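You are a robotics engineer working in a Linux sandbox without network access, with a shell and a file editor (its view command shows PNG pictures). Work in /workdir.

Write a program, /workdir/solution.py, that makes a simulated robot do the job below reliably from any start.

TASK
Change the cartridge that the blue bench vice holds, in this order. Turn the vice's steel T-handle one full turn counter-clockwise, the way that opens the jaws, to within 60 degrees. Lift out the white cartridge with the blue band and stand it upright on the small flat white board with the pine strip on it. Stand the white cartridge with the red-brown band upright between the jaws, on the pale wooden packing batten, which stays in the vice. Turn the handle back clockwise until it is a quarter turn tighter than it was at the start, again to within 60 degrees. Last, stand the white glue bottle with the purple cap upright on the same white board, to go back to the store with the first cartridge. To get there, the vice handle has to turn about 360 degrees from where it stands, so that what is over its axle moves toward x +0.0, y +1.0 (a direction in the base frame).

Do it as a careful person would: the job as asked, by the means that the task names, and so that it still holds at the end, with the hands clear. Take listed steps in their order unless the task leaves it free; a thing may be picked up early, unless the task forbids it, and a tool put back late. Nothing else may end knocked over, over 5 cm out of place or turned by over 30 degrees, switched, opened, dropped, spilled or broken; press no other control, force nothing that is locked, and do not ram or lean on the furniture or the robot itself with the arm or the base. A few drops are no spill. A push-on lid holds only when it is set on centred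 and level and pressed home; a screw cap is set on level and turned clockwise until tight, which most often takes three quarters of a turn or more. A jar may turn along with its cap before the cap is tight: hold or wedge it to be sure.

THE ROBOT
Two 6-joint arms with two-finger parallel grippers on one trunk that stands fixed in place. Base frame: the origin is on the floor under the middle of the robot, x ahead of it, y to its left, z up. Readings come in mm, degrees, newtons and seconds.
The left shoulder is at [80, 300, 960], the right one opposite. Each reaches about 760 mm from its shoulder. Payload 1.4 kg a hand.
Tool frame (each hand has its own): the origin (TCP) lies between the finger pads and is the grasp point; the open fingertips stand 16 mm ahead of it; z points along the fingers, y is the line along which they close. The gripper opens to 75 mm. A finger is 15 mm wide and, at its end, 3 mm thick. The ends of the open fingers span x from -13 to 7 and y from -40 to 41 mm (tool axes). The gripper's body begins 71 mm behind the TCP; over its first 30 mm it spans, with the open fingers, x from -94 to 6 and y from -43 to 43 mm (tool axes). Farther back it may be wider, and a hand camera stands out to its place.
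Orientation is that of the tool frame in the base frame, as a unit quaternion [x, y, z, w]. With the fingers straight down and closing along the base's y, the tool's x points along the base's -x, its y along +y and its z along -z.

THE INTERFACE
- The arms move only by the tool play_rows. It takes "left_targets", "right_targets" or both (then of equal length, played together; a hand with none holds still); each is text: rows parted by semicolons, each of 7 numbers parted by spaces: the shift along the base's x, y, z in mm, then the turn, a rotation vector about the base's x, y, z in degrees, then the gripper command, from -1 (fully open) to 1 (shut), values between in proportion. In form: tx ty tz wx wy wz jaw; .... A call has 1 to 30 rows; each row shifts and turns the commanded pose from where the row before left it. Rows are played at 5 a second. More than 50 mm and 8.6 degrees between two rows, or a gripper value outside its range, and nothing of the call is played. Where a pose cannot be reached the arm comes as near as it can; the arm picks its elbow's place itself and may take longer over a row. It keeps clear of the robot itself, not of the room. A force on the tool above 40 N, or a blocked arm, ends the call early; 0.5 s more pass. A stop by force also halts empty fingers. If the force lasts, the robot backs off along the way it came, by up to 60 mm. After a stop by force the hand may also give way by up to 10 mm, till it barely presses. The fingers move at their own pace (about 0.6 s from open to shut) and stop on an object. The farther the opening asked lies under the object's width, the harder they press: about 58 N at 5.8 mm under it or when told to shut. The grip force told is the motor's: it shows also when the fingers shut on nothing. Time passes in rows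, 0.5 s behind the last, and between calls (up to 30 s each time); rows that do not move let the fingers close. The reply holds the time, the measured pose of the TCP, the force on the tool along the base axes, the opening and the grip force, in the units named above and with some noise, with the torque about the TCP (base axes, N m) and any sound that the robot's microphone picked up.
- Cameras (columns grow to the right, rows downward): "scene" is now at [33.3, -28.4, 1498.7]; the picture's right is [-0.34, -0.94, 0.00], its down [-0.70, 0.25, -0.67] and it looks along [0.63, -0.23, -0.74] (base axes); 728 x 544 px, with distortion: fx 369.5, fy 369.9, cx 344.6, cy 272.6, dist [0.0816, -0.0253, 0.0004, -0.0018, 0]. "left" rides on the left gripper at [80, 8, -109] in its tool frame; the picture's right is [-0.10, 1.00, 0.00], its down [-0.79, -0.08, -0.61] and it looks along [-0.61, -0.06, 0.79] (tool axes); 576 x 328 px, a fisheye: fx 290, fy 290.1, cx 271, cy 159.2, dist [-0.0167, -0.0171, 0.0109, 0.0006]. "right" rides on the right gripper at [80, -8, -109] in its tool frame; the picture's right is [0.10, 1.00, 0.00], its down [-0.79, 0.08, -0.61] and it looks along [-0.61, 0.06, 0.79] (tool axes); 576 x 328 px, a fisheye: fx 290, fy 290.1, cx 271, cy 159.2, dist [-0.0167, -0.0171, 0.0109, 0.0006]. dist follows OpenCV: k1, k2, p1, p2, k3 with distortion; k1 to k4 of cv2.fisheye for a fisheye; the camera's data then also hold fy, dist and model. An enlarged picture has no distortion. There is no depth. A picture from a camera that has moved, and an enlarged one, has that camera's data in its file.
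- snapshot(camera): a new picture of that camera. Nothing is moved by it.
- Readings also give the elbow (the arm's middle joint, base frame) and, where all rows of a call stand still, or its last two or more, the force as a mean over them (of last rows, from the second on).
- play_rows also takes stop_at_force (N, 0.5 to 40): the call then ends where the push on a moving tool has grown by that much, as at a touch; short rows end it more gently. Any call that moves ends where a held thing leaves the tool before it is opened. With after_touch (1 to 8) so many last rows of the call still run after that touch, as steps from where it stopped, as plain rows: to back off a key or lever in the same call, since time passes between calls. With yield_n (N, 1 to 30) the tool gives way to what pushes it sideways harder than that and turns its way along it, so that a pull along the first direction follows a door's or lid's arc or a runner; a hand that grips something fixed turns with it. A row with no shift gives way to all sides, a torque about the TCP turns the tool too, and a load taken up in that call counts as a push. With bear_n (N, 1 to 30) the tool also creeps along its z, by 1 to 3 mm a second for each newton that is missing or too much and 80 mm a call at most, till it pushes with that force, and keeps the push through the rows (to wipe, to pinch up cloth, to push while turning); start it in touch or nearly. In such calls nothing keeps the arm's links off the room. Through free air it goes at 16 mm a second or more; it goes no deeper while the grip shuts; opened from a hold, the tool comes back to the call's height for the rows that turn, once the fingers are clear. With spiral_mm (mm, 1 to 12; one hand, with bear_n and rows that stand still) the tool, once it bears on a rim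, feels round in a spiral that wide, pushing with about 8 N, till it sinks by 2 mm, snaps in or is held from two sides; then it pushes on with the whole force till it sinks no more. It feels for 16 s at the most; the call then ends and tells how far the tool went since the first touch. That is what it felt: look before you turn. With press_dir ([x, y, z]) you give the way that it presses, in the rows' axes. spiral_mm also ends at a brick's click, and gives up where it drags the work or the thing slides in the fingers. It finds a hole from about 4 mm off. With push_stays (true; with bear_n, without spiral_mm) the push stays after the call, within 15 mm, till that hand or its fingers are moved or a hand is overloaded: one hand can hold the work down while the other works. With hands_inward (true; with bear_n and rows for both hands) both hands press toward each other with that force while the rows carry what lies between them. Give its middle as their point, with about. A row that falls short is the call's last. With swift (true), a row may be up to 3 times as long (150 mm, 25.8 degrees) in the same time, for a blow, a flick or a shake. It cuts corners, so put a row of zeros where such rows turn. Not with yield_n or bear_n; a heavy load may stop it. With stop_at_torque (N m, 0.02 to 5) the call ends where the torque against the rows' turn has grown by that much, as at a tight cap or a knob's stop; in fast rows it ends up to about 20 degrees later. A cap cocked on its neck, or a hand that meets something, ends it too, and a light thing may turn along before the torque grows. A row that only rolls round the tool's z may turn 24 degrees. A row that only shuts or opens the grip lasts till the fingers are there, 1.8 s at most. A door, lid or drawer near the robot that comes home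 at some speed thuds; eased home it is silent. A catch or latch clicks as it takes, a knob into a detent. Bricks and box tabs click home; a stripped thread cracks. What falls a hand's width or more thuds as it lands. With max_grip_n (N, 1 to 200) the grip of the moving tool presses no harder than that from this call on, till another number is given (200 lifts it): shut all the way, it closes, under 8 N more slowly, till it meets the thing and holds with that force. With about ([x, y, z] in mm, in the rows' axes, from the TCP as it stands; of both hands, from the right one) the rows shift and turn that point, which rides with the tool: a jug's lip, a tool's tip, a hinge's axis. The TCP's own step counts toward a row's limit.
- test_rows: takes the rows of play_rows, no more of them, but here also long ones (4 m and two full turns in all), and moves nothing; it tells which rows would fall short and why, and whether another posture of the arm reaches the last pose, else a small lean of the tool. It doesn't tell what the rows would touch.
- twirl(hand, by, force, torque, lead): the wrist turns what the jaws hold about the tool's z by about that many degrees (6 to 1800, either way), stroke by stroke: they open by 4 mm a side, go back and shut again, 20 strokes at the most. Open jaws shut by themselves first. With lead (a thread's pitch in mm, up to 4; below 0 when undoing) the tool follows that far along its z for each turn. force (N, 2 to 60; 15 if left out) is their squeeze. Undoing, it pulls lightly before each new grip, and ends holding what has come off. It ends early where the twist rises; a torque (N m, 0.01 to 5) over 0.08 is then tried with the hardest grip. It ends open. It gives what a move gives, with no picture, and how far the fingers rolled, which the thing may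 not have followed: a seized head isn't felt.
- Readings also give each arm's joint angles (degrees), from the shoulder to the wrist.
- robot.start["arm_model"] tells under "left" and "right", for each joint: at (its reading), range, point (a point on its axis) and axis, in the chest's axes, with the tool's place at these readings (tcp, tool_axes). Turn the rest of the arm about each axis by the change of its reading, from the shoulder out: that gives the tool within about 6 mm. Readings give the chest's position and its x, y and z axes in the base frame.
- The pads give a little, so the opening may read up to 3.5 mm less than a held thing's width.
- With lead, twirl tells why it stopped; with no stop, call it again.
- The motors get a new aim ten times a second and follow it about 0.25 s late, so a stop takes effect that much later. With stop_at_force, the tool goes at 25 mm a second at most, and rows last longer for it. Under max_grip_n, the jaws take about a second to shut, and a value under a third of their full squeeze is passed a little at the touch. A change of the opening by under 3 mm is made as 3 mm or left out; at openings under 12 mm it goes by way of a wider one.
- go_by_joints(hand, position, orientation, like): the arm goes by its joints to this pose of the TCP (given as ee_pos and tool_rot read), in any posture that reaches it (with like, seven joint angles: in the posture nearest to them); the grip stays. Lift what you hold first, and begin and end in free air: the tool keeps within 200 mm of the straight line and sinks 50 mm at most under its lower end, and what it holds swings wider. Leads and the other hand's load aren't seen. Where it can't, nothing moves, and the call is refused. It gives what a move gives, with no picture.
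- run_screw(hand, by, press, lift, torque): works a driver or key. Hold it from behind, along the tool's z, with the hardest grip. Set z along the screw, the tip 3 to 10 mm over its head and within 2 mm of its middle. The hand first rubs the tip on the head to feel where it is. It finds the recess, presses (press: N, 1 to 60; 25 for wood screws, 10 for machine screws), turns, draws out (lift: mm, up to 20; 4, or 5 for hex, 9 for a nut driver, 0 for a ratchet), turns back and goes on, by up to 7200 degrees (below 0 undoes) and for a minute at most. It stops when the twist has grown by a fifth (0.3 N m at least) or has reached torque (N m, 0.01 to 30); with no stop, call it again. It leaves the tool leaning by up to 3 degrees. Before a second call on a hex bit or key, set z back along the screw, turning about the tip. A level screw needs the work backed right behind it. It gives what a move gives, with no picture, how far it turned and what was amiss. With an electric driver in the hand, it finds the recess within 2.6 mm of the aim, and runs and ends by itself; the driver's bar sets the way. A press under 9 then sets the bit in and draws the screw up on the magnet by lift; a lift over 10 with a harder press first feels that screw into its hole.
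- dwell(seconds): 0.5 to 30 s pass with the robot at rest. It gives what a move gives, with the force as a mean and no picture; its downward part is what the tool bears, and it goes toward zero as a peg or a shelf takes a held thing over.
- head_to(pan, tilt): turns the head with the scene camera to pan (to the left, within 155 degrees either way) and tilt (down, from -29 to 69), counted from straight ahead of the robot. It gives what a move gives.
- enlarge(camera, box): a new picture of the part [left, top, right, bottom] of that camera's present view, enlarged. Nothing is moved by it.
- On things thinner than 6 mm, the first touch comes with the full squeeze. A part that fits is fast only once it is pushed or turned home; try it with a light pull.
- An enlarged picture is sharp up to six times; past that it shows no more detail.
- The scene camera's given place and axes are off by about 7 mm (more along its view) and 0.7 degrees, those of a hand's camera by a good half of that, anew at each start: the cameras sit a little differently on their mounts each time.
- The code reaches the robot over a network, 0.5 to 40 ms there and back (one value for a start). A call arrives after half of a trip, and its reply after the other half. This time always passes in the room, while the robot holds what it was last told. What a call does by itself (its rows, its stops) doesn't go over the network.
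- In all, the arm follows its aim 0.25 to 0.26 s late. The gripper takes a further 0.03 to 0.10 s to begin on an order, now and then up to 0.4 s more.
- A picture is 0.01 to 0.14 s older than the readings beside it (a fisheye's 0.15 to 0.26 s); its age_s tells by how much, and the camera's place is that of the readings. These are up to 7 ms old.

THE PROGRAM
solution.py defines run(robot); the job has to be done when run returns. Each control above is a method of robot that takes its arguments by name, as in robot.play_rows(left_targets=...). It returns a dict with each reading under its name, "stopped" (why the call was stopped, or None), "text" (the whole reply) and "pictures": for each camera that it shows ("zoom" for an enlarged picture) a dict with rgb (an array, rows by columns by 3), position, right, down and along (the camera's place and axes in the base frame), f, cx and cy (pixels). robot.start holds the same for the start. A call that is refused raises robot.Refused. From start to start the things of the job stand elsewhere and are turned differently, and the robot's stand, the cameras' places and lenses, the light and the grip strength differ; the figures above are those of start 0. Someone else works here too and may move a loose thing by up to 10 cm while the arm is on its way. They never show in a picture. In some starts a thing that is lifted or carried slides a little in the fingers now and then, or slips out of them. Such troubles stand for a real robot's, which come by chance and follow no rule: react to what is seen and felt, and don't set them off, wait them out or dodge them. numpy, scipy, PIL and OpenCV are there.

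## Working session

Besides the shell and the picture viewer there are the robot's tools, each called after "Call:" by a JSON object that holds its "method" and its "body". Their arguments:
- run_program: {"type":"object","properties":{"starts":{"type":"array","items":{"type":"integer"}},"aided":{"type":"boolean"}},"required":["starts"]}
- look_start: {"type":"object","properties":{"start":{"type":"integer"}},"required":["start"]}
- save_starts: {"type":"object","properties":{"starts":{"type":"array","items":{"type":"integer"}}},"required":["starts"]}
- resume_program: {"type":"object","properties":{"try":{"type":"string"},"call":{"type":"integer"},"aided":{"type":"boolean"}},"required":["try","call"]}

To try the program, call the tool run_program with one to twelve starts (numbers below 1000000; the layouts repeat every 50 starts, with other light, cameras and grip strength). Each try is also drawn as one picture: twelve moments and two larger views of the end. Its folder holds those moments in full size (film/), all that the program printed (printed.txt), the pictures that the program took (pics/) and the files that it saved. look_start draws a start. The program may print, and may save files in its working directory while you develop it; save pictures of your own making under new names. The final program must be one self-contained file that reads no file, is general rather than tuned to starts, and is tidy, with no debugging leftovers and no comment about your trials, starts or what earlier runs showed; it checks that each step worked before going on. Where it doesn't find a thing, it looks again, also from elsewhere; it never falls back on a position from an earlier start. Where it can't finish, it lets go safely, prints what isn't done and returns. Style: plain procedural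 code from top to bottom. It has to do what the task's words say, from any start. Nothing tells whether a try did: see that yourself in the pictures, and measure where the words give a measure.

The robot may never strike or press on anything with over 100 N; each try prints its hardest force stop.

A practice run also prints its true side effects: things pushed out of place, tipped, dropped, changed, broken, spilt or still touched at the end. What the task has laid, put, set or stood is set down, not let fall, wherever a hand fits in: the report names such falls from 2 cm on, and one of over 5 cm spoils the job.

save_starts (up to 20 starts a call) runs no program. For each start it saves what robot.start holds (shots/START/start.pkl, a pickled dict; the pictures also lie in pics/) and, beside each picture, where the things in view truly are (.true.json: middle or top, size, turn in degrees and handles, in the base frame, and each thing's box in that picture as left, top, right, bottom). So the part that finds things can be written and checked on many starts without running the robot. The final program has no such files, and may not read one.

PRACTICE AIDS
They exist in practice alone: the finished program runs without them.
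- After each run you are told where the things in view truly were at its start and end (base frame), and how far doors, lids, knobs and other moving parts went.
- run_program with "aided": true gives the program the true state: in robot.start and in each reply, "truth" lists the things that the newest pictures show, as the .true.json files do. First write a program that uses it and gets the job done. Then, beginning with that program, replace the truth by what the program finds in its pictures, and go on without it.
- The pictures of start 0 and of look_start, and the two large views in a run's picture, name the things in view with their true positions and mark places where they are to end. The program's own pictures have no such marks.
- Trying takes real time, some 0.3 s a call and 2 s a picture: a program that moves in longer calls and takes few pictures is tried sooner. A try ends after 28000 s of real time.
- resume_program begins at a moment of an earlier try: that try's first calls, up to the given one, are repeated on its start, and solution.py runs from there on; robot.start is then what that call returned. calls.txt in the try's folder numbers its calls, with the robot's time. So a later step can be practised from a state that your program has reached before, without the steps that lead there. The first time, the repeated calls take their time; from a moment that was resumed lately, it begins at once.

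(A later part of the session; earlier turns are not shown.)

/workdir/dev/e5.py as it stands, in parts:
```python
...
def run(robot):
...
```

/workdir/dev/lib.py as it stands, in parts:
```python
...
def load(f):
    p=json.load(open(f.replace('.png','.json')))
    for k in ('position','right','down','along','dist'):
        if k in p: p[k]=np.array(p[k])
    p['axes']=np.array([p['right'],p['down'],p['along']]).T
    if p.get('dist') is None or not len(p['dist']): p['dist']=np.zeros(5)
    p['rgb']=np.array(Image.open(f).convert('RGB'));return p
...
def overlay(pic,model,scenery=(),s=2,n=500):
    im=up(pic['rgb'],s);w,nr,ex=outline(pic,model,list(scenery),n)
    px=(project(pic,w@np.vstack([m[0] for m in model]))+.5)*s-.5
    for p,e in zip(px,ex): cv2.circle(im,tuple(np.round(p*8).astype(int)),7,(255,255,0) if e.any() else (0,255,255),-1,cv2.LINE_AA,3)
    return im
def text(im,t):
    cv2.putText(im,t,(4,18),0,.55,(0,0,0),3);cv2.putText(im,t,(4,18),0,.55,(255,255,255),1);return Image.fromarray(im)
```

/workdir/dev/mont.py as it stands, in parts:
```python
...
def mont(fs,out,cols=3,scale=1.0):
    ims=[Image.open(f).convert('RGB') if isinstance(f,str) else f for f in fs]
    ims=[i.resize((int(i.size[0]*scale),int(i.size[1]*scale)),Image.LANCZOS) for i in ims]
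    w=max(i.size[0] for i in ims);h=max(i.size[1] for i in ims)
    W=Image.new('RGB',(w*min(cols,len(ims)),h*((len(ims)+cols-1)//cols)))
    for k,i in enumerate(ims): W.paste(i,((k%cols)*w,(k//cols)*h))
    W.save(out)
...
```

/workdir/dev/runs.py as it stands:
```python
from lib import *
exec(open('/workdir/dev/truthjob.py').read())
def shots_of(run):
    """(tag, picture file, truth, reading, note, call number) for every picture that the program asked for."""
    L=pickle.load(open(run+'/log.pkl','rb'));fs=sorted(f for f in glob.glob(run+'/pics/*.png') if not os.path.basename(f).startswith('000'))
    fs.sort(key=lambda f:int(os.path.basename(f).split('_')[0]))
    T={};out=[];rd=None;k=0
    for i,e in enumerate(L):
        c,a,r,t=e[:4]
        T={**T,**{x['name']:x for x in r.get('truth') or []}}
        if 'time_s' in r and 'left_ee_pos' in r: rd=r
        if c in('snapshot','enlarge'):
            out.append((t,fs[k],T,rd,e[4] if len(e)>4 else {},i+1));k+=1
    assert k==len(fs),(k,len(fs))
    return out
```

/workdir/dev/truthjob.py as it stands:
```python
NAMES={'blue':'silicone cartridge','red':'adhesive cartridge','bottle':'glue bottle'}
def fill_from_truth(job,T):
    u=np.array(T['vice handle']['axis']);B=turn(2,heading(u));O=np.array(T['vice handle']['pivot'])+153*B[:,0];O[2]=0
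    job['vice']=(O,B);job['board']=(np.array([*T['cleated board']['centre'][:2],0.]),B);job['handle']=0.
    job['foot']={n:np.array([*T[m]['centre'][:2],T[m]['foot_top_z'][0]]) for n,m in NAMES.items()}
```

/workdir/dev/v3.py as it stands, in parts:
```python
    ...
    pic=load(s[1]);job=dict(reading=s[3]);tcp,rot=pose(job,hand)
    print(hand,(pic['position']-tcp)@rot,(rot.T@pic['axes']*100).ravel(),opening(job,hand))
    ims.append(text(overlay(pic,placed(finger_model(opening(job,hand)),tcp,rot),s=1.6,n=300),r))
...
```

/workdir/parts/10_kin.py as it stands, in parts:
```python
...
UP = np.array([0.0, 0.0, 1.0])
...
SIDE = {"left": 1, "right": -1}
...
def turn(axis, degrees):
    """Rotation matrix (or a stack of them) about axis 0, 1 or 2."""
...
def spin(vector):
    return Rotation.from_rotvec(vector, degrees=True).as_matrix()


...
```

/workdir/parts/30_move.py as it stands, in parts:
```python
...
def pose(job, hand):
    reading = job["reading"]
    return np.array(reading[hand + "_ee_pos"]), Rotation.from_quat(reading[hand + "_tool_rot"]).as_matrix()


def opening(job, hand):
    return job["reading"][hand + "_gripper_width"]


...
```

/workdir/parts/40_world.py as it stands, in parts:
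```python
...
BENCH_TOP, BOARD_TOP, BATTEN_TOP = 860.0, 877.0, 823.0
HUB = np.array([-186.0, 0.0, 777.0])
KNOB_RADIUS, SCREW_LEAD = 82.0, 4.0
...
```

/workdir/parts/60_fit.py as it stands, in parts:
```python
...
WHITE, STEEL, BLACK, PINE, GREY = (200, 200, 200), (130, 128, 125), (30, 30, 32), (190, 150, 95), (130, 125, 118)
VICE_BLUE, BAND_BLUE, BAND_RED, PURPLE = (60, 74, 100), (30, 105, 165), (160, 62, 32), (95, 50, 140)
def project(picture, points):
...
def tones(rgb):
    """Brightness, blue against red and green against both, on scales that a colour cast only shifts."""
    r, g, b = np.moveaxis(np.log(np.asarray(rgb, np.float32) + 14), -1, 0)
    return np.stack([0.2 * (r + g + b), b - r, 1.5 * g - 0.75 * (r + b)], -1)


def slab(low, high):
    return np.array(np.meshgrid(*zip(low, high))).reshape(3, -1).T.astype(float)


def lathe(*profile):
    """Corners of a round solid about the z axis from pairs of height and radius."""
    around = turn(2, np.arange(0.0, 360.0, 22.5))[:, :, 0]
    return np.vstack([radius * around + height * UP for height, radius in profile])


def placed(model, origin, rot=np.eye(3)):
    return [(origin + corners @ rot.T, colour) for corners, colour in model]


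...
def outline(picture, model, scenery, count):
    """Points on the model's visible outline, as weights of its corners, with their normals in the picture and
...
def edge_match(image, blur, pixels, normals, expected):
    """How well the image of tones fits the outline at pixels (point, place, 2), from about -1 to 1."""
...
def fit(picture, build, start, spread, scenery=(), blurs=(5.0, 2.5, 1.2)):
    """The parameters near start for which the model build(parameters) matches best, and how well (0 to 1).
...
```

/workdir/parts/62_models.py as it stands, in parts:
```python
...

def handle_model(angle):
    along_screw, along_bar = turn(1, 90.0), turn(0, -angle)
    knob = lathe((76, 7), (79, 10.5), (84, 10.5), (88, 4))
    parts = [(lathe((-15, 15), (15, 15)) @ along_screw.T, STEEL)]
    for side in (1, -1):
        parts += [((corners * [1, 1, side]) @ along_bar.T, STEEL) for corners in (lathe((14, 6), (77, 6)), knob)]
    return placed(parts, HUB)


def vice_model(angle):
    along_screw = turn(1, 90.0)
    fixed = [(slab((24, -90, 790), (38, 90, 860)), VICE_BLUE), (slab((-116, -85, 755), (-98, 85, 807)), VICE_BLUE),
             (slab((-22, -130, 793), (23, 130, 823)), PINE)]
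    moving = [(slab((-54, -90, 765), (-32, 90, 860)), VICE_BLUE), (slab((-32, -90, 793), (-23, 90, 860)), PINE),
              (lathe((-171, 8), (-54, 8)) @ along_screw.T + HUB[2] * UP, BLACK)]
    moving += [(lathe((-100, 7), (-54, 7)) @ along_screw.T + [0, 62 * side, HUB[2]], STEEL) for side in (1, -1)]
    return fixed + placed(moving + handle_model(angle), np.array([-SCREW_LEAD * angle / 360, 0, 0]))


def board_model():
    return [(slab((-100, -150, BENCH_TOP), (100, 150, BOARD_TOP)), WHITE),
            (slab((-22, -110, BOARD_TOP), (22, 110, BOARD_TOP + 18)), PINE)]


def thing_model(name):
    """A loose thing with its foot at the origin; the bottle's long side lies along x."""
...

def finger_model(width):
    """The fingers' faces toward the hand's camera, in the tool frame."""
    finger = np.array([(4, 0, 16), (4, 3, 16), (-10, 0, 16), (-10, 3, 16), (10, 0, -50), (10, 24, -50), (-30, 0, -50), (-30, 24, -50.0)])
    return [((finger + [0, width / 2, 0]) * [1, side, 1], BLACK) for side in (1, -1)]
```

View /workdir/v/a.png

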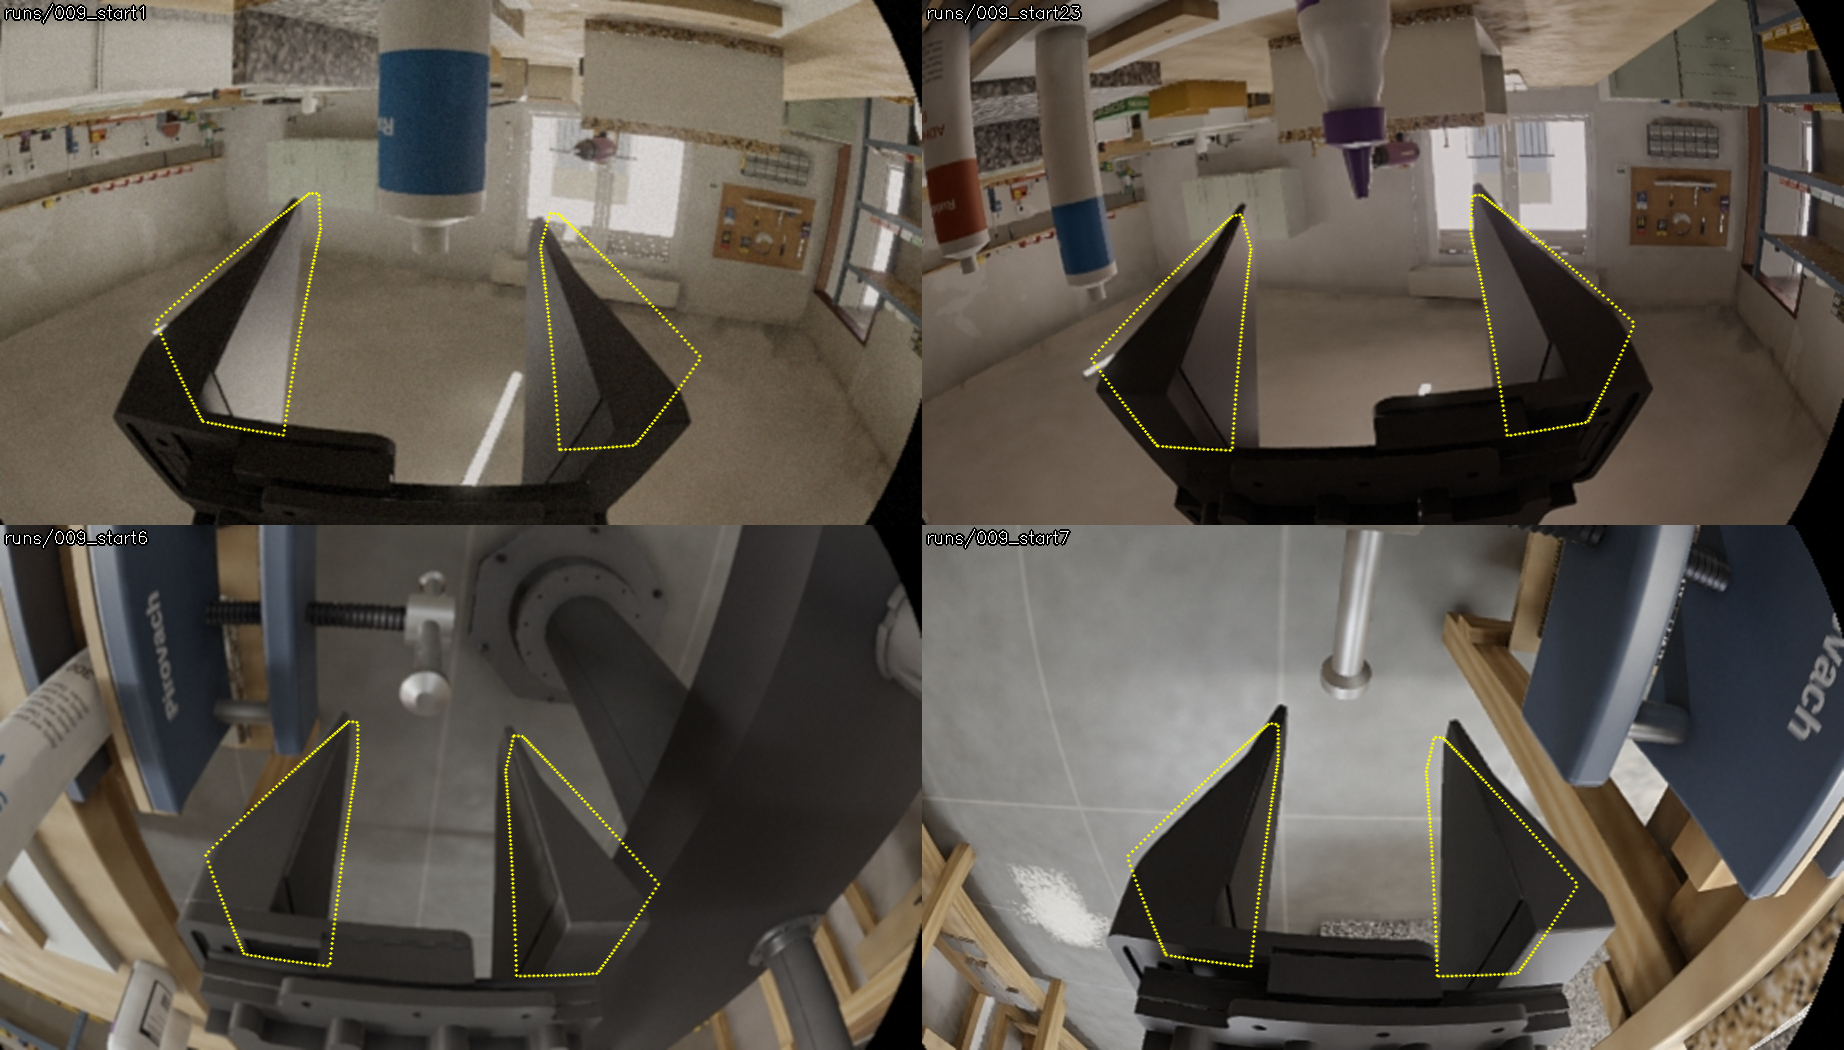

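```bash
cd /workdir && cat > dev/v4.py <<'E'
from runs import *
import random
def fm(width,s):
    tip=[(7+s[0],0,16+s[1]),(7+s[0],3+s[2],16+s[1]),(-8,0,16),(-8,3,16)]
    mid=[(7+s[3],0,-15),(7+s[3],11+s[4],-15),(-25+3*s[7],0,-15),(-25,9,-15)]
    base=[(7+s[5],0,-52),(7+s[5],25+s[6],-52),(-60+3*s[7],0,-52),(-60,25,-52)]
    return [((np.array(p,float)+[0,width/2+s[8],0])*[1,side,1],BLACK) for side in (1,-1) for p in (tip+mid,mid+base)]
BODY=[(slab((-94,-80,-100),(14,80,-47)),None)]
D=[]
for r in sorted(glob.glob('runs/009_start*[0-9]')):
    if not os.path.isdir(r): continue
    S=shots_of(r);seen={}
    for s in S:
        if s[0]=='handle look' or s[0].endswith('near'):
            hand=s[1].split('_')[-1][:-4];k=(hand,s[0]=='handle look')
            if k not in seen:
                seen[k]=1;job=dict(reading=s[3]);D.append((r[-7:],hand,load(s[1]),pose(job,hand),opening(job,hand)))
for n in range(30):
    st=pickle.load(open(f'shots/{n}/start.pkl','rb'));job=dict(reading=st)
    for hand in SIDE: D.append((f'shot{n}',hand,load(glob.glob(f'shots/{n}/pics/*_{hand}.png')[0]),pose(job,hand),opening(job,hand)))
if __name__=='__main__':
  shape=np.zeros(9);random.seed(0)
  for it in range(7):
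    R=[]
    for name,hand,pic,(tcp,rot),w in random.sample(D,50):
        build=lambda p:placed(placed(fm(w,p[6:]),p[:3],spin(p[3:6])),tcp,rot)
        p,q=fit(pic,build,np.r_[np.zeros(6),shape],[3,3,3,.4,.4,.4]+[1.5 if it<3 else .8]*8+[.3],placed(BODY,tcp,rot),blurs=(4,2,1))
        R.append([*p,q])
    R=np.array(R);shape=np.median(R[:,6:15],0);print(R[:,:6].mean(0),R[:,:3].std(0),shape,np.median(R[:,-1])*100,flush=True)
    shape[[0,3,5]]+=.7*np.median(R[:,0]);shape[1]+=.7*np.median(R[:,2])
E
time python3 dev/v4.py
```

```text
[-0.6 -0.2 -2.1 -0.   0.   0. ] [2.6 2.4 2.9] [-0.1 -0.1 -0.7 -0.8 -1.2  0.1  0.  -0.4  0.1] 65.8076286315918
[ 0.9  0.2 -1.   0.   0.  -0. ] [2.8 2.5 2.8] [-0.7 -1.6 -0.8 -1.8 -1.9 -1.  -0.2 -0.8  0.2] 66.49405360221863
[ 0.2 -0.3 -1.   0.   0.  -0. ] [3.  2.4 2.9] [-0.3 -2.2 -1.  -1.2 -2.4 -0.6 -0.4 -1.   0.2] 65.4996395111084
[ 0.9 -0.3 -0.4  0.   0.1  0. ] [2.5 2.6 2.6] [-0.3 -2.7 -1.  -1.2 -2.5 -0.7 -0.6 -1.   0.3] 66.81284308433533
[-0.2 -0.4 -0.5 -0.   0.   0. ] [2.6 2.7 2.8] [ 0.1 -2.7 -1.1 -0.7 -2.6 -0.3 -0.6 -1.   0.3] 66.81009531021118
[ 0.7 -0.4 -0.1  0.   0.   0. ] [2.9 2.4 3.2] [-0.3 -3.  -1.1 -1.2 -2.6 -0.9 -0.7 -1.1  0.3] 66.88961088657379
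[-0.  -0.2 -0.4 -0.   0.  -0. ] [3.  2.5 2.9] [ 0.  -3.1 -1.2 -0.9 -2.7 -0.5 -0.8 -1.1  0.3] 65.83583056926727
real	2m29.601s
user	3m52.670s
sys	0m5.344s
```

```bash
cd /workdir && python3 - <<'E'
s=open('parts/62_models.py').read()
a=s.index('def finger_model')
s=s[:a]+'''def finger_model(width):
    """The fingers in the tool frame."""
    tip, middle, root = slab((-8, 0.3, 16), (5, 2.2, 16)), slab((-28, 0.3, -15), (6, 8.6, -15)), slab((-63, 0.3, -52), (6.5, 24.5, -52))
    return [((np.vstack(sections) + [0, width / 2, 0]) * [1, side, 1], BLACK)
            for side in (1, -1) for sections in ((tip, middle), (middle, root))]


PALM = [(slab((-94, -80, -100), (14, 80, -47)), None)]
'''
open('parts/62_models.py','w').write(s)
E
cat > dev/v5.py <<'E'
from v4 import *
C={}
for n in range(30):
    if os.path.isdir(f'runs/009_start{n}'):
        for name,hand,pic,(tcp,rot),w in D:
            if name.endswith(f'start{n}'[-7:]) or name==f'shot{n}':
                build=lambda p:placed(placed(finger_model(w),p),tcp,rot)
                p,q=fit(pic,build,np.zeros(3),[3,3,3],placed(PALM,tcp,rot),blurs=(4,2,1))
                C.setdefault((n,hand),[]).append(np.r_[p,100*q])
for k,v in C.items(): print(k,*v)
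pickle.dump({k:np.median(v,0)[:3] for k,v in C.items()},open('dev/mounts.pkl','wb'))
E
time python3 dev/v5.py
```

```text
(1, 'right') [-2.2 -5.  -2.2 79.2] [-2.3 -5.2 -2.4 53.6] [-1.7 -5.4 -3.2 48.1]
(1, 'left') [ 4.8  1.3 -0.9 64.6] [ 4.7  1.3 -0.5 73.4]
(2, 'right') [ 1.8 -2.5 -1.4 74.3] [ 3.  -2.3 -4.5 65.9] [ 3.  -2.7 -4.6 61.1]
(2, 'left') [ 5.5  4.  -6.7 49.5] [ 4.9  4.3 -6.  79.4]
(6, 'right') [ 0.2 -3.   1.5 59. ] [-0.8 -2.2  2.7 62.2] [-0.8 -2.4  4.  44. ]
(6, 'left') [ 0.5 -1.1 -2.  54.8] [-0.4 -1.  -0.  65.5]
(7, 'right') [ 5.6  3.8 -1.2 76.3] [ 5.3  3.1 -0.9 67.7] [ 5.2  3.5 -2.1 54. ]
(7, 'left') [-2.  -2.1  0.5 64.4]
(9, 'right') [-0.3  0.8 -0.5 77.6] [-0.6  2.   0.1 72. ] [ 0.1  1.4 -0.5 54.1]
(9, 'left') [-1.4  0.2 -1.2 56.9] [-1.4  0.1 -1.9 67.9]
(11, 'right') [-3.2  2.8 -1.2 70.6] [-3.3  4.  -3.1 56.2] [-4.4  3.8  0.4 56.9]
(11, 'left') [ 1.1 -0.3 -1.6 58.2] [ 0.7 -0.1 -1.5 71.6]
(13, 'right') [-0.6 -4.5 -4.5 63.8] [ 0.  -4.3 -5.9 59.5]
(13, 'left') [ 5.6  0.1  2.6 72.9] [ 5.6  0.2  3.2 63.3] [ 5.1  0.2  3.1 73.7]
(15, 'right') [ 3.2  2.7 -4.9 70.9] [ 3.2  2.8 -5.3 62.8] [ 3.9  2.4 -6.7 64.4]
(15, 'left') [ 6.3  1.5 -3.8 64. ] [ 5.7  1.6 -2.3 77.2]
(20, 'right') [ 3.2  3.3 -3.9 79.1] [ 2.7  3.  -4.5 72. ] [ 2.9  2.3 -4.7 51.8]
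(20, 'left') [ 1.3  0.   0.2 63. ]
(23, 'right') [-0.2 -1.1  1.4 74.2] [-0.5 -1.5  2.5 73.4] [-0.1 -1.1 -0.2 57.7]
(23, 'left') [ 1.2  1.2  0.3 57. ] [ 0.4  1.4  3.1 68.7]
(26, 'right') [-4.4  0.3  1.5 73.2] [-5.   0.9  3.5 64.1] [-3.7  1.   1.9 66.3]
(26, 'left') [ 2.4 -3.5 -7.2 70.7]
(28, 'right') [ 2.2 -3.4 -0.3 79.2] [ 1.  -3.5  0.9 67.9] [ 0.7 -3.2  0.3 58.6]
(28, 'left') [-1.  -0.1  0.3 58.2] [-1.1  0.3 -0.8 60.1]
real	0m24.996s
user	0m36.356s
sys	0m1.492s
```

```bash
cd /workdir && cat > dev/shape.py <<'E'
from runs import *
def refine_shape(items,shape,names,steps=np.linspace(-5,5,21),blur=1.3,rounds=2):
    """items: (picture, make(shape)->model, scenery)."""
    T=[]
    for pic,make,sc in items:
        w,nr,ex=outline(pic,make(shape),list(sc),600)
        if len(w)<20: continue
        px=np.array([project(pic,w@np.vstack([m[0] for m in make(shape+d)])) for d in np.vstack([0*shape,.2*np.eye(len(shape))])])
        J=np.einsum('knd,nd->kn',(px[1:]-px[0])/.2,nr)
        off=np.arange(-60,61)*.25
        T.append((J,edge_match(tones(pic['rgb']),blur,px[0][:,None]+off[None,:,None]*nr[:,None],nr,ex)))
    J=np.hstack([t[0] for t in T]);tab=np.vstack([t[1] for t in T]);d=np.zeros(len(shape))
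    def sc(d): return tab[np.arange(len(tab)),np.clip(np.round(d@J*4).astype(int)+60,0,120)].sum()-.3*d@d
    for _ in range(rounds):
        for k in range(len(d)):
            c=[sc(d+np.eye(len(d))[k]*s) for s in steps];d[k]+=steps[np.argmax(c)]
    print({n:round(float(x),1) for n,x in zip(names,shape+d)},sc(0*d)/len(tab),sc(d)/len(tab),flush=True)
    return shape+d
def bevel(low,high,b):
    low,high=np.array(low,float),np.array(high,float)
    return np.vstack([slab(low+b*m,high-b*m) for m in 1-np.eye(3)])
MOUNT=pickle.load(open('/workdir/dev/mounts.pkl','rb'))
def hand_pic(run,s):
    hand=s[1].split('_')[-1][:-4];pic=load(s[1]);job=dict(reading=s[3]);tcp,rot=pose(job,hand)
    pic['position']=pic['position']-rot@MOUNT[int(run.split('start')[-1]),hand]
    w=opening(job,hand)
    return pic,tcp,rot,placed([(c,None) for c,_ in finger_model(w)]+PALM,tcp,rot),hand
RUNS=[r for r in sorted(glob.glob('/workdir/runs/009_start*[0-9]')) if os.path.isdir(r)]
E
cat > dev/v6.py <<'E'
from shape import *
import random
D0=dict(gu0=-116,gu1=-98,gv=84,gz0=756,gz1=806,ju0=-54,jv=90,jz0=766,rv=63,rz=783,rr=7,k0=76,k1=79,k2=84,k3=88,kr=10.5,kt=4,hl=15,hr=15,b=3,ju1=-32,br=6,sr=8,fu0=24,fu1=38,fv=90,jz1=860)
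names=list(D0)
def vm(angle,s):
    d=type('o',(),dict(zip(names,s)));A=turn(1,90.)
    fixed=[(slab((d.fu0,-d.fv,790),(d.fu1,d.fv,860)),VICE_BLUE),(bevel((d.gu0,-d.gv,d.gz0),(d.gu1,d.gv,d.gz1),d.b),VICE_BLUE),(slab((-22,-130,793),(23,130,823)),PINE)]
    moving=[(bevel((d.ju0,-d.jv,d.jz0),(d.ju1,d.jv,d.jz1),d.b),VICE_BLUE),(slab((d.ju1,-90,793),(-23,90,860)),PINE),(lathe((-186+d.hl,d.sr),(d.ju0,d.sr))@A.T+HUB[2]*UP,BLACK)]
    moving+=[(lathe((-104,d.rr),(d.ju0,d.rr))@A.T+[0,d.rv*side,d.rz],STEEL) for side in (1,-1)]
    knob=lathe((d.k0,d.br),(d.k1,d.kr),(d.k2,d.kr),(d.k3,d.kt));parts=[(lathe((-d.hl,d.hr),(d.hl,d.hr))@A.T,STEEL)]
    for side in (1,-1): parts+=[((c*[1,1,side])@turn(0,-angle).T,STEEL) for c in (lathe((13,d.br),(d.k0,d.br)),knob)]
    return fixed+placed(moving+placed(parts,HUB),np.array([-4*angle/360,0,0]))
random.seed(1);X=[]
for r in RUNS:
    S=shots_of(r);job={};fill_from_truth(job,S[1][2]);O,B=job['vice']
    H=[s for s in S if s[0]=='handle look']
    for s in random.sample(H,4)+[s for s in S if s[0]=='vice'][:2]:
        T=s[2];a=720-T['vice handle']['now'];things=[]
        for n in ('blue','red'):
            t=T[NAMES[n]];things+=[(c,None) for c,_ in placed(thing_model(n),np.array([*t['centre'][:2],t['foot_top_z'][0]]))]
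        if s[0]=='vice':
            if O[1]<-400: continue
            pic=load(s[1]);X.append(dict(pic=pic,c=O+800*UP,O=O,B=B,a=a,sc=things,sp=[8,8,8,.5,.5,.5,1],p=np.zeros(7),r=r,bl=(8,4,2,1.2)))
        else:
            pic,tcp,rot,sc,hand=hand_pic(r,s);X.append(dict(pic=pic,c=tcp,O=O,B=B,a=a,sc=sc+things,sp=[6,6,6,3,3,3,1],p=np.zeros(7),r=r,bl=(6,3,1.5,1)))
def make(x,p,s): return placed(placed(vm(x['a']+p[6],s),x['O']+p[:3]-x['c'],x['B']),x['c'],spin(p[3:6]))
shape=np.array(list(D0.values()),float)
for it in range(3):
    for x in X: x['p'],x['q']=fit(x['pic'],lambda p:make(x,p,shape),np.zeros(7),x['sp'],x['sc'],x['bl'])
    shape=refine_shape([(x['pic'],lambda s,x=x:make(x,x['p'],s),x['sc']) for x in X],shape,names)
for x in X: print(x['r'][-7:],x['sp'][0],x['p'],round(x['q'],2))
mont([text(overlay(x['pic'],make(x,x['p'],shape),x['sc'],s=1.5,n=400),'%.2f'%x['q']) for x in [x for x in X if x['sp'][0]==6][::6]],'v/a.png',2)
E
time python3 dev/v6.py
```

```text
{'gu0': -115.5, 'gu1': -97.5, 'gv': 84.0, 'gz0': 756.0, 'gz1': 805.5, 'ju0': -54.0, 'jv': 89.5, 'jz0': 761.0, 'rv': 65.5, 'rz': 785.5, 'rr': 7.5, 'k0': 76.5, 'k1': 79.5, 'k2': 84.5, 'k3': 90.0, 'kr': 10.5, 'kt': 4.0, 'hl': 13.0, 'hr': 15.0, 'b': 3.0, 'ju1': -32.5, 'br': 5.5, 'sr': 7.5, 'fu0': 25.0, 'fu1': 38.5, 'fv': 90.0, 'jz1': 860.0} 0.5124578598083284 0.573176332407486
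{'gu0': -115.5, 'gu1': -97.5, 'gv': 84.5, 'gz0': 755.5, 'gz1': 805.5, 'ju0': -53.5, 'jv': 89.5, 'jz0': 760.0, 'rv': 65.5, 'rz': 785.5, 'rr': 7.5, 'k0': 77.0, 'k1': 80.5, 'k2': 85.0, 'k3': 90.0, 'kr': 10.5, 'kt': 4.5, 'hl': 12.5, 'hr': 15.0, 'b': 3.0, 'ju1': -32.5, 'br': 5.5, 'sr': 7.0, 'fu0': 24.5, 'fu1': 38.5, 'fv': 89.5, 'jz1': 860.0} 0.5849201692428821 0.5874330054513615
{'gu0': -115.5, 'gu1': -97.5, 'gv': 84.5, 'gz0': 755.5, 'gz1': 805.5, 'ju0': -53.5, 'jv': 89.5, 'jz0': 760.0, 'rv': 65.5, 'rz': 785.5, 'rr': 7.5, 'k0': 77.5, 'k1': 80.5, 'k2': 85.0, 'k3': 90.5, 'kr': 10.5, 'kt': 5.0, 'hl': 12.5, 'hr': 15.0, 'b': 3.0, 'ju1': -32.5, 'br': 5.5, 'sr': 7.0, 'fu0': 24.5, 'fu1': 38.5, 'fv': 89.5, 'jz1': 860.0} 0.5882707441661723 0.5883547135880159
_start1 6 [ 3.9 13.9  0.9  3.   2.9  4.8  0. ] 0.57
_start1 6 [-2.3 11.  -2.6  1.4  3.1  4.7  0.7] 0.49
_start1 6 [ 4.3 15.4  9.3  3.   0.8  3.8  0.7] 0.46
_start1 6 [ 5.8 15.5  6.8  1.9  0.   3.1 -0.5] 0.46
start11 6 [ 0.9  1.7 -4.8 -0.3 -1.3  0.3  0. ] 0.52
start11 6 [ 1.3  0.8 -5.1 -0.1 -1.2  0.3  0. ] 0.54
start11 6 [-0.2  3.3 -4.2  0.2 -1.7  0.4  0.2] 0.48
start11 6 [ 3.1 -1.4 -3.1 -0.6 -1.1 -0.3  0.3] 0.5
start11 8 [ 6.3 -5.9  4.6  0.1 -0.1 -0.1 -0.5] 0.66
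start11 8 [ 6.1 -6.   5.4  0.1 -0.1 -0.1 -0.6] 0.67
start13 6 [ 5.6  3.3  2.2  2.8 -1.4 -4.9 -0.9] 0.54
start13 6 [ 5.8  0.8  0.3  2.9 -2.7 -4.6 -0.7] 0.57
start13 6 [-2.8 -2.7  0.3  3.7 -2.9 -4.1 -0.1] 0.56
start13 6 [ 4.7 -0.6  2.9  2.5 -1.2 -4.9 -0.3] 0.52
start13 8 [ 10.2   4.9 -12.7   0.6   0.   -0.4  -0.5] 0.66
start13 8 [  9.2   5.2 -11.5   0.6   0.   -0.3  -0.5] 0.67
start15 6 [ 2.4  1.6  0.8  1.4 -0.  -0.6 -0.2] 0.55
start15 6 [ 2.6 -0.5 -0.5  1.5 -0.1 -1.1 -0. ] 0.58
start15 6 [ 0.7  2.9  1.1  1.7  0.2 -0.6  0.7] 0.57
start15 6 [ 2.4  1.7  1.9  1.4  0.1 -0.9 -0.3] 0.62
start15 8 [  8.5 -12.8   0.9  -0.1  -0.2  -0.6   0. ] 0.65
start15 8 [  8.1 -12.8   1.5  -0.   -0.2  -0.7  -0.2] 0.65
_start2 6 [ 2.5  3.   5.9  1.7 -2.4  0.9 -0.2] 0.57
_start2 6 [ 3.2  0.2  2.7  2.3 -2.  -0.   0.1] 0.59
_start2 6 [ 2.4  3.6  5.2  1.9 -2.4  0.6 -0.5] 0.57
_start2 6 [ 2.7  1.5  2.1  1.9 -1.6  0.4 -0.1] 0.59
_start2 8 [ 4.2  0.2 -5.1  0.3  0.1 -0.4 -0.9] 0.66
_start2 8 [ 3.4  0.4 -4.2  0.5  0.2 -0.2 -0.8] 0.65
start20 6 [-10.8  -7.4   1.6  -2.5  -0.2   1.2  -0.8] 0.5
start20 6 [-6.4 -1.9  0.7 -2.9 -0.2  1.4 -0.1] 0.6
start20 6 [-5.9 -2.   1.4 -3.6 -0.4  0.7  1.1] 0.57
start20 6 [-5.8 -5.2  1.8 -2.6 -0.3  1.4 -0.4] 0.58
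start23 6 [ 3.9  3.3  0.6  1.6 -3.2  1.7 -0.1] 0.58
start23 6 [ 2.9  4.6  5.2  0.9 -3.9  1.9 -0.1] 0.59
start23 6 [ 4.3  3.5  5.   1.2 -3.6  2.   0.1] 0.59
start23 6 [ 3.2  4.4  4.1  1.  -3.9  1.9 -0.2] 0.57
start23 8 [  3.  -14.2  15.8  -0.2  -0.2  -0.5  -0.1] 0.64
start23 8 [  3.5 -14.4  15.5  -0.1  -0.3  -0.6  -0.4] 0.64
start26 6 [ 1.9 -5.8 -3.4 -0.7 -0.9 -3.1  0.2] 0.55
start26 6 [-0.7 -6.7 -0.8 -0.7 -0.1 -3.5  0.1] 0.52
start26 6 [ 1.9 -4.7 -1.5 -1.3 -1.5 -3.1  0.9] 0.53
start26 6 [-0.4 -7.3 -0.9 -0.4 -0.  -3.3  0.2] 0.51
start28 6 [ 3.6  7.   1.8  1.1  0.2  0.9 -0.5] 0.57
start28 6 [ 1.6  4.2  5.5  1.9 -0.2  0.6  0. ] 0.53
start28 6 [ 4.5  6.6  3.5  1.5 -0.1  0.6 -0.1] 0.6
start28 6 [ 4.5  7.   4.6  0.8 -0.1 -0.1  0.5] 0.55
_start6 6 [ 0.4 -1.2 -3.4 -0.7  0.6  0.1  0.3] 0.58
_start6 6 [ 1.7 -0.  -0.4 -1.6  0.5 -0.1 -0.7] 0.57
_start6 6 [ 1.  -1.6 -1.8 -1.7  0.8 -0.4 -0.3] 0.56
_start6 6 [ 0.3 -1.4 -1.8 -1.8  0.6 -0.5 -0.5] 0.57
_start6 8 [ 3.1  0.2  3.7 -0.   0.1  0.  -0.2] 0.59
_start6 8 [ 2.7  0.2  4.4 -0.2  0.1  0.1 -0.1] 0.56
_start7 6 [-3.4  4.5  4.2  0.6  3.7  0.3 -1.2] 0.49
_start7 6 [-3.1  4.6  0.4 -0.6  3.4  0.5  0.7] 0.54
_start7 6 [-0.7  5.5  2.7  0.2  3.8  0.8 -0.3] 0.59
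_start7 6 [-3.3  5.1  1.9 -0.4  3.2  0.6  0.9] 0.54
_start9 6 [-4.8 -4.2  0.7 -2.4  0.5  2.  -0.5] 0.59
_start9 6 [-5.4 -5.9  0.7 -2.2  0.5  2.4 -0.1] 0.59
_start9 6 [-5.8 -2.1 -0.7 -2.2  0.4  2.2 -0.2] 0.61
_start9 6 [-4.5 -4.5 -0.6 -2.4  0.1  2.2  0.4] 0.56
real	2m57.782s
user	4m10.033s
sys	0m2.775s
```

View /workdir/v/a.png

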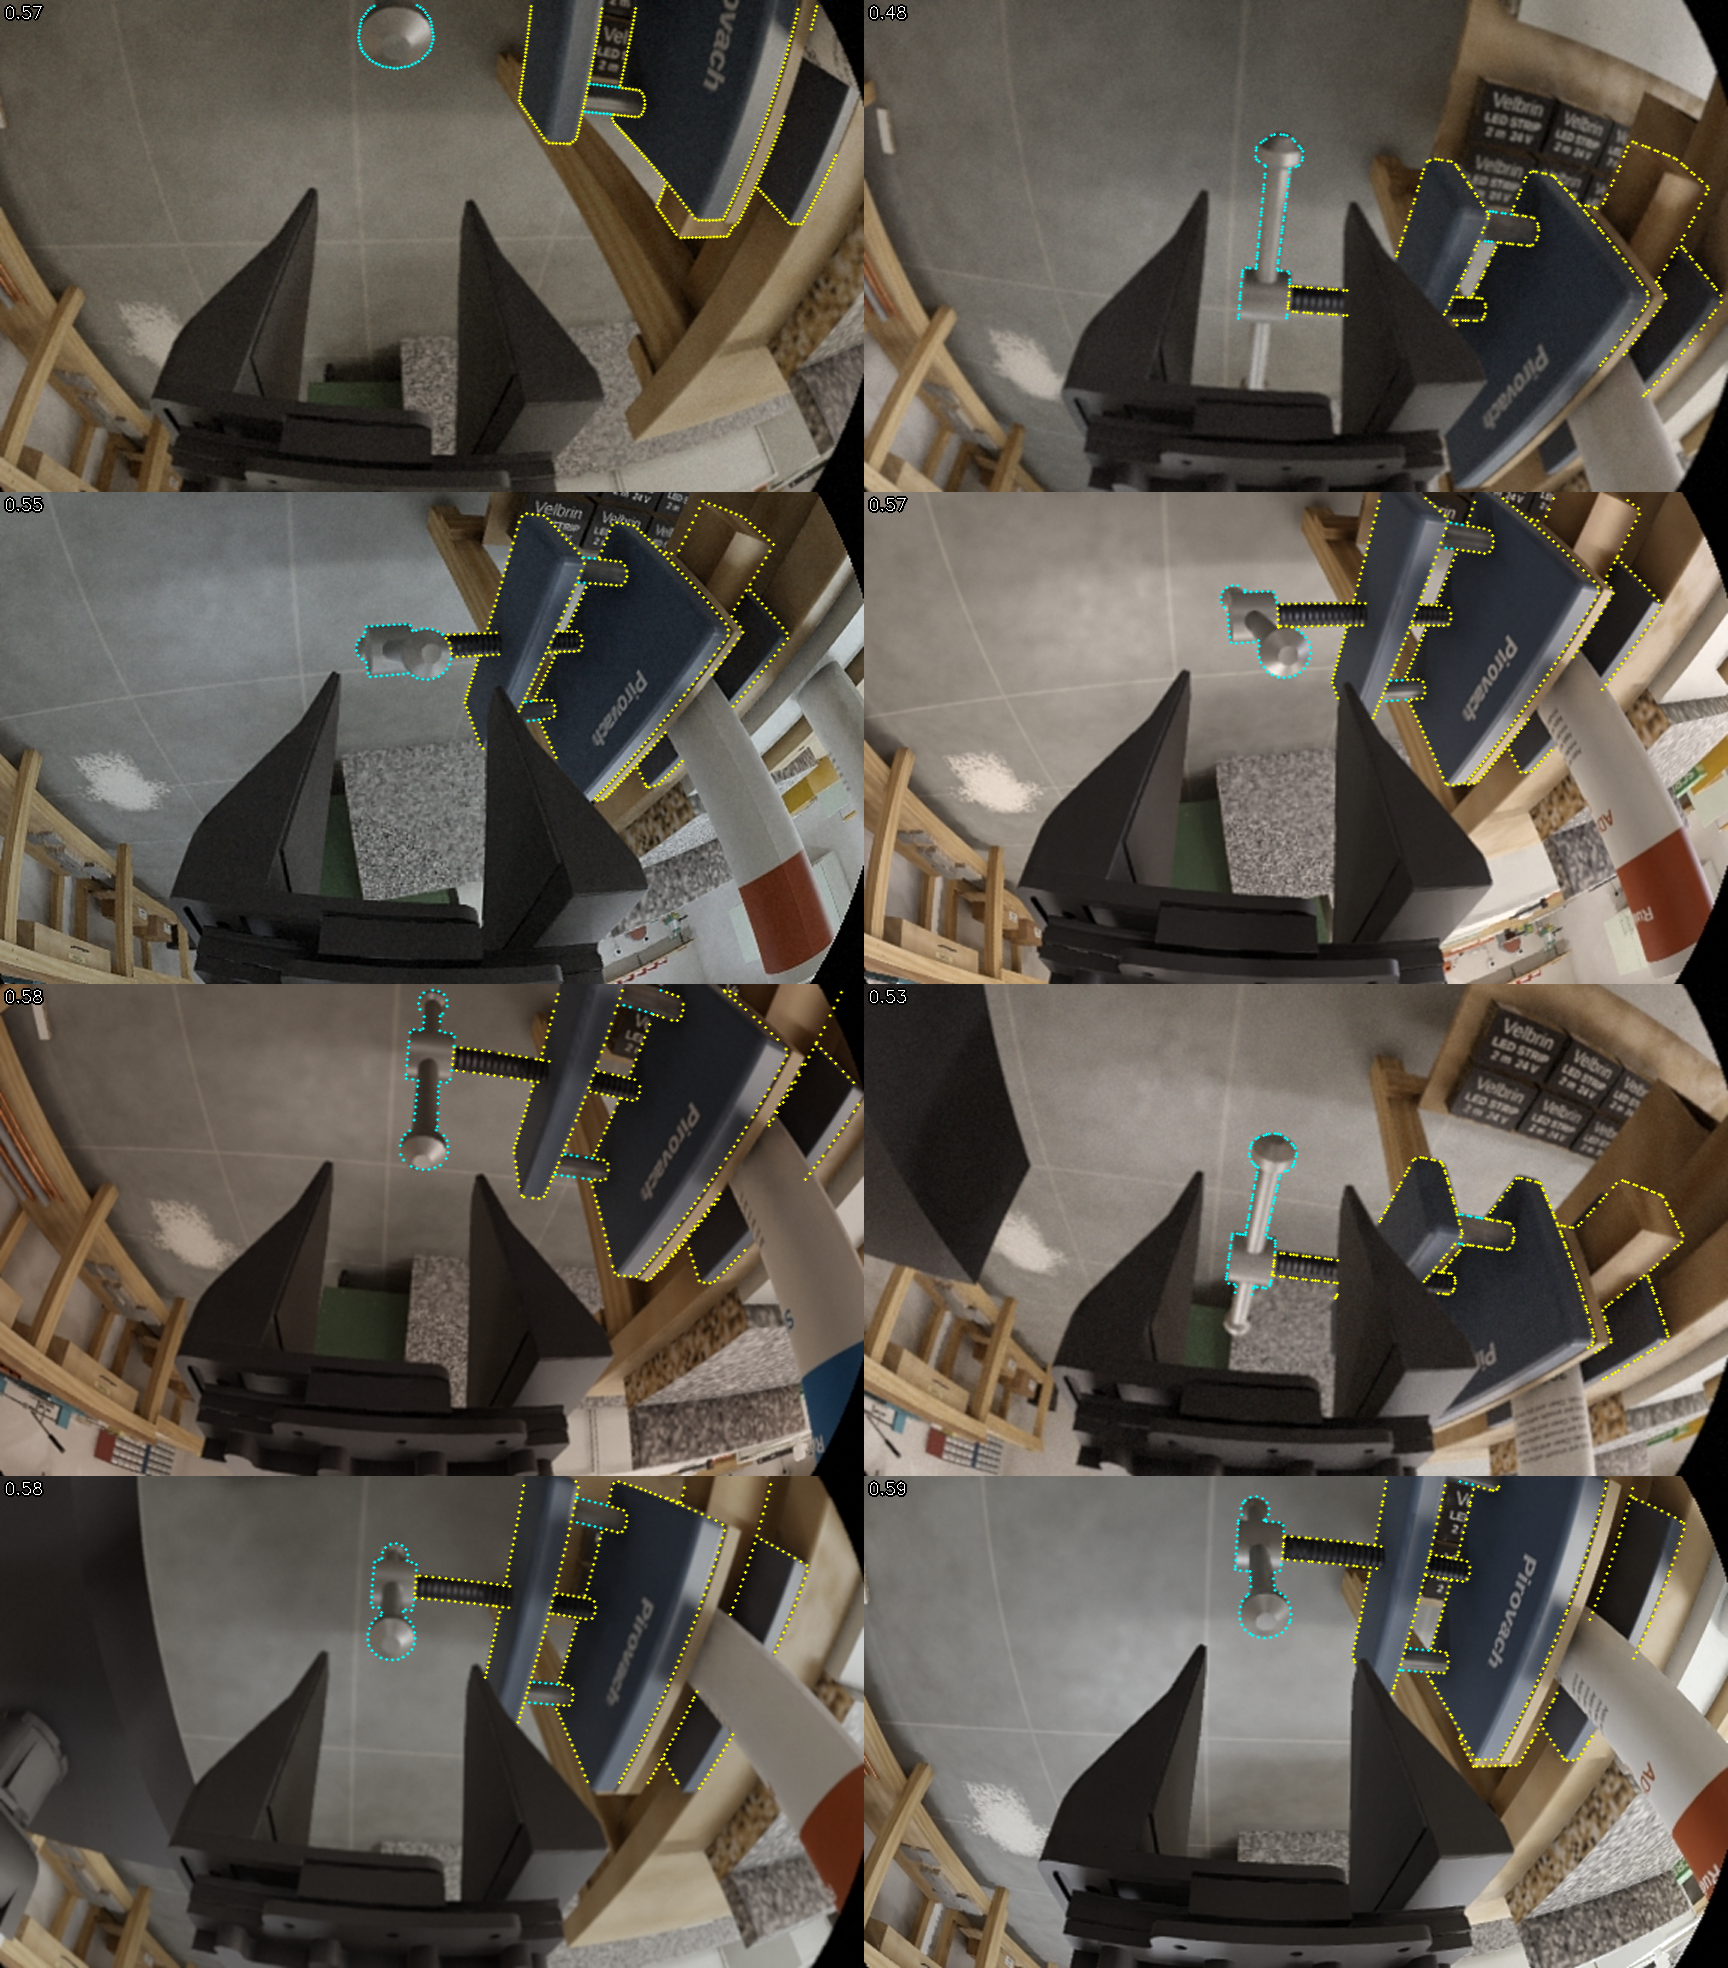

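```bash
cd /workdir && python3 - <<'E'
s=open('parts/62_models.py').read()
a=s.index('def handle_model');b=s.index('def board_model')
s=s[:a]+'''def vice_model(angle):
    """The vice in its own frame, with the handle turned by an angle from its start."""
    along_screw, along_bar = turn(1, 90.0).T, turn(0, -angle).T
    bar, knob = lathe((13, 5.5), (77.5, 5.5)), lathe((77.5, 5.5), (80.5, 10.5), (85, 10.5), (90.5, 5))
    handle = [((corners * [1, 1, side]) @ along_bar, STEEL) for side in (1, -1) for corners in (bar, knob)]
    handle += [(lathe((-12.5, 15), (12.5, 15)) @ along_screw, STEEL), (lathe((12.5, 7), (132.5, 7)) @ along_screw, BLACK)]
    jaw = [(slab((-53.5, -89.5, 760), (-32.5, 89.5, 860), 3), VICE_BLUE), (slab((-32.5, -90, 793), (-23, 90, 860)), PINE)]
    jaw += [(lathe((-104, 7.5), (-53.5, 7.5)) @ along_screw + [0, 65.5 * side, 785.5], STEEL) for side in (1, -1)]
    fixed = [(slab((24.5, -89.5, 790), (38.5, 89.5, 860)), VICE_BLUE), (slab((-22, -130, 793), (23, 130, BATTEN_TOP)), PINE),
             (slab((-115.5, -84.5, 755.5), (-97.5, 84.5, 805.5), 3), VICE_BLUE)]
    return fixed + placed(jaw + placed(handle, HUB), np.array([-SCREW_LEAD * angle / 360, 0, 0]))


'''+s[b:]
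open('parts/62_models.py','w').write(s)
s=open('parts/60_fit.py').read()
s=s.replace('''def slab(low, high):
    return np.array(np.meshgrid(*zip(low, high))).reshape(3, -1).T.astype(float)
''','''def slab(low, high, bevel=0.0):
    signs = np.indices((2, 2, 2)).reshape(3, -1).T * 2 - 1
    middle, half = np.add(high, low) / 2, np.subtract(high, low) / 2
    return np.vstack([middle + signs * (half - cut) for cut in (bevel * (1 - np.eye(3)) if bevel else [0.0])])
''')
open('parts/60_fit.py','w').write(s)
E
cat > dev/v7.py <<'E'
from shape import *
import random,sys
which=sys.argv[1]
if which=='c':
    D0=dict(r=23,b0=147,b1=205,t=214,c=222,cr=8,sr=7,top=235)
    def tm(name,s):
        d=type('o',(),dict(zip(names,s)))
        return [(lathe((0,d.r),(d.b0,d.r)),WHITE),(lathe((d.b0,d.r),(d.b1,d.r)),BAND_BLUE if name=='blue' else BAND_RED),(lathe((d.b1,d.r),(d.t,d.r),(d.c,d.cr)),WHITE),(lathe((d.c,d.sr),(d.top,d.sr)),WHITE)]
else:
    D0=dict(a0=30,b0=18,a=33,b=21,z1=92,a2=28,b2=18,z2=108,z3=126,r3=12,c0=131,c1=147,cr=14,n0=7,n1=3,e=6,z0=5)
    def tm(name,s):
        d=type('o',(),dict(zip(names,s)))
        def section(h,a,b):
            ring=lathe((0,1));return np.sign(ring)*np.abs(ring)**(d.e/10)*[a,b,0]+h*UP
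        body=np.vstack([section(0,d.a0,d.b0),section(d.z0,d.a,d.b),section(d.z1,d.a,d.b),section(d.z2,d.a2,d.b2),lathe((d.z3,d.r3))])
        return [(body,WHITE),(lathe((d.c0,d.cr),(d.c1,d.cr)),PURPLE),(lathe((d.c1,d.n0),(175,d.n1)),PURPLE)]
names=list(D0);X=[]
for r in RUNS:
    S=shots_of(r);job={};fill_from_truth(job,S[1][2]);O,B=job['vice'];got=set()
    for s in S:
        n=s[0].split()[0]
        if n not in NAMES or (n=='bottle')!=(which=='b') or s[0] in got or s[0].split()[1] not in('near','stands'): continue
        got.add(s[0]);T=s[2];t=T[NAMES[n]];foot=np.array([*t['centre'][:2],t['foot_top_z'][0]])
        sc=[(c,None) for c,_ in placed(vice_model(0),O,B)]
        for m in NAMES:
            if m!=n: u=T[NAMES[m]];sc+=[(c,None) for c,_ in placed(thing_model(m),np.array([*u['centre'][:2],u['foot_top_z'][0]]))]
        if s[0].endswith('stands'):
            X.append(dict(pic=load(s[1]),c=foot,foot=foot,yaw=t['yaw'],n=n,sc=sc+[(slab((-2000,-2000,700),(2000,2000,859)),PINE)]*(foot[2]>850),sp=[8,8,8,.4,.4,.4],r=r,bl=(8,4,2,1.2)))
        else:
            pic,tcp,rot,s2,hand=hand_pic(r,s);X.append(dict(pic=pic,c=tcp,foot=foot,yaw=t['yaw'],n=n,sc=sc+s2,sp=[6,6,6,3,3,3],r=r,bl=(6,3,1.5,1)))
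def make(x,p,s): return placed(placed(tm(x['n'],s),x['foot']+p[:3]-x['c'],turn(2,x['yaw'])),x['c'],spin(p[3:6]))
shape=np.array(list(D0.values()),float)
for it in range(3):
    for x in X: x['p'],x['q']=fit(x['pic'],lambda p:make(x,p,shape),np.zeros(6),x['sp'],x['sc'],x['bl'])
    shape=refine_shape([(x['pic'],lambda s,x=x:make(x,x['p'],s),x['sc']) for x in X],shape,names)
for k in (6,8): print(k,np.mean([x['p'] for x in X if x['sp'][0]==k],0),np.std([x['p'] for x in X if x['sp'][0]==k],0),np.sort([100*x['q'] for x in X if x['sp'][0]==k]).round())
def crop(x):
    m=make(x,x['p'],shape);k=1.0 if x['sp'][0]==8 else 1.6;im=overlay(x['pic'],m,x['sc'],s=k,n=250);c=int(project(x['pic'],m[1][0].mean(0))[0]*k)
    return text(np.ascontiguousarray(im[:,max(c-130,0):c+130]),'%.2f'%x['q'])
mont([crop(x) for x in X[::2 if which=='b' else 3][:7]]+[crop(x) for x in X[1::2 if which=='b' else 3][:7]],f'v/{which}.png',7)
E
export OPENBLAS_NUM_THREADS=1; (python3 dev/v7.py c > /tmp/c.txt &  python3 dev/v7.py b > /tmp/b.txt; wait); cat /tmp/c.txt /tmp/b.txt
```

```text
Traceback (most recent call last):
  File "/workdir/dev/v7.py", line 28, in <module>
    X.append(dict(pic=load(s[1]),c=foot,foot=foot,yaw=t['yaw'],n=n,sc=sc+[(slab((-2000,-2000,700),(2000,2000,859)),PINE)]*(foot[2]>850),sp=[8,8,8,.4,.4,.4],r=r,bl=(8,4,2,1.2)))
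                                                                         ~~~~~~~~~~~~~~~~~~~~~~~~~~~~~~~~~~~~~~~~~~~~~~~~^^~~~~~~~~~~~~
TypeError: can't multiply sequence by non-int of type 'numpy.bool'
Traceback (most recent call last):
  File "/workdir/dev/v7.py", line 28, in <module>
    X.append(dict(pic=load(s[1]),c=foot,foot=foot,yaw=t['yaw'],n=n,sc=sc+[(slab((-2000,-2000,700),(2000,2000,859)),PINE)]*(foot[2]>850),sp=[8,8,8,.4,.4,.4],r=r,bl=(8,4,2,1.2)))
                                                                         ~~~~~~~~~~~~~~~~~~~~~~~~~~~~~~~~~~~~~~~~~~~~~~~~^^~~~~~~~~~~~~
TypeError: can't multiply sequence by non-int of type 'numpy.bool'
```

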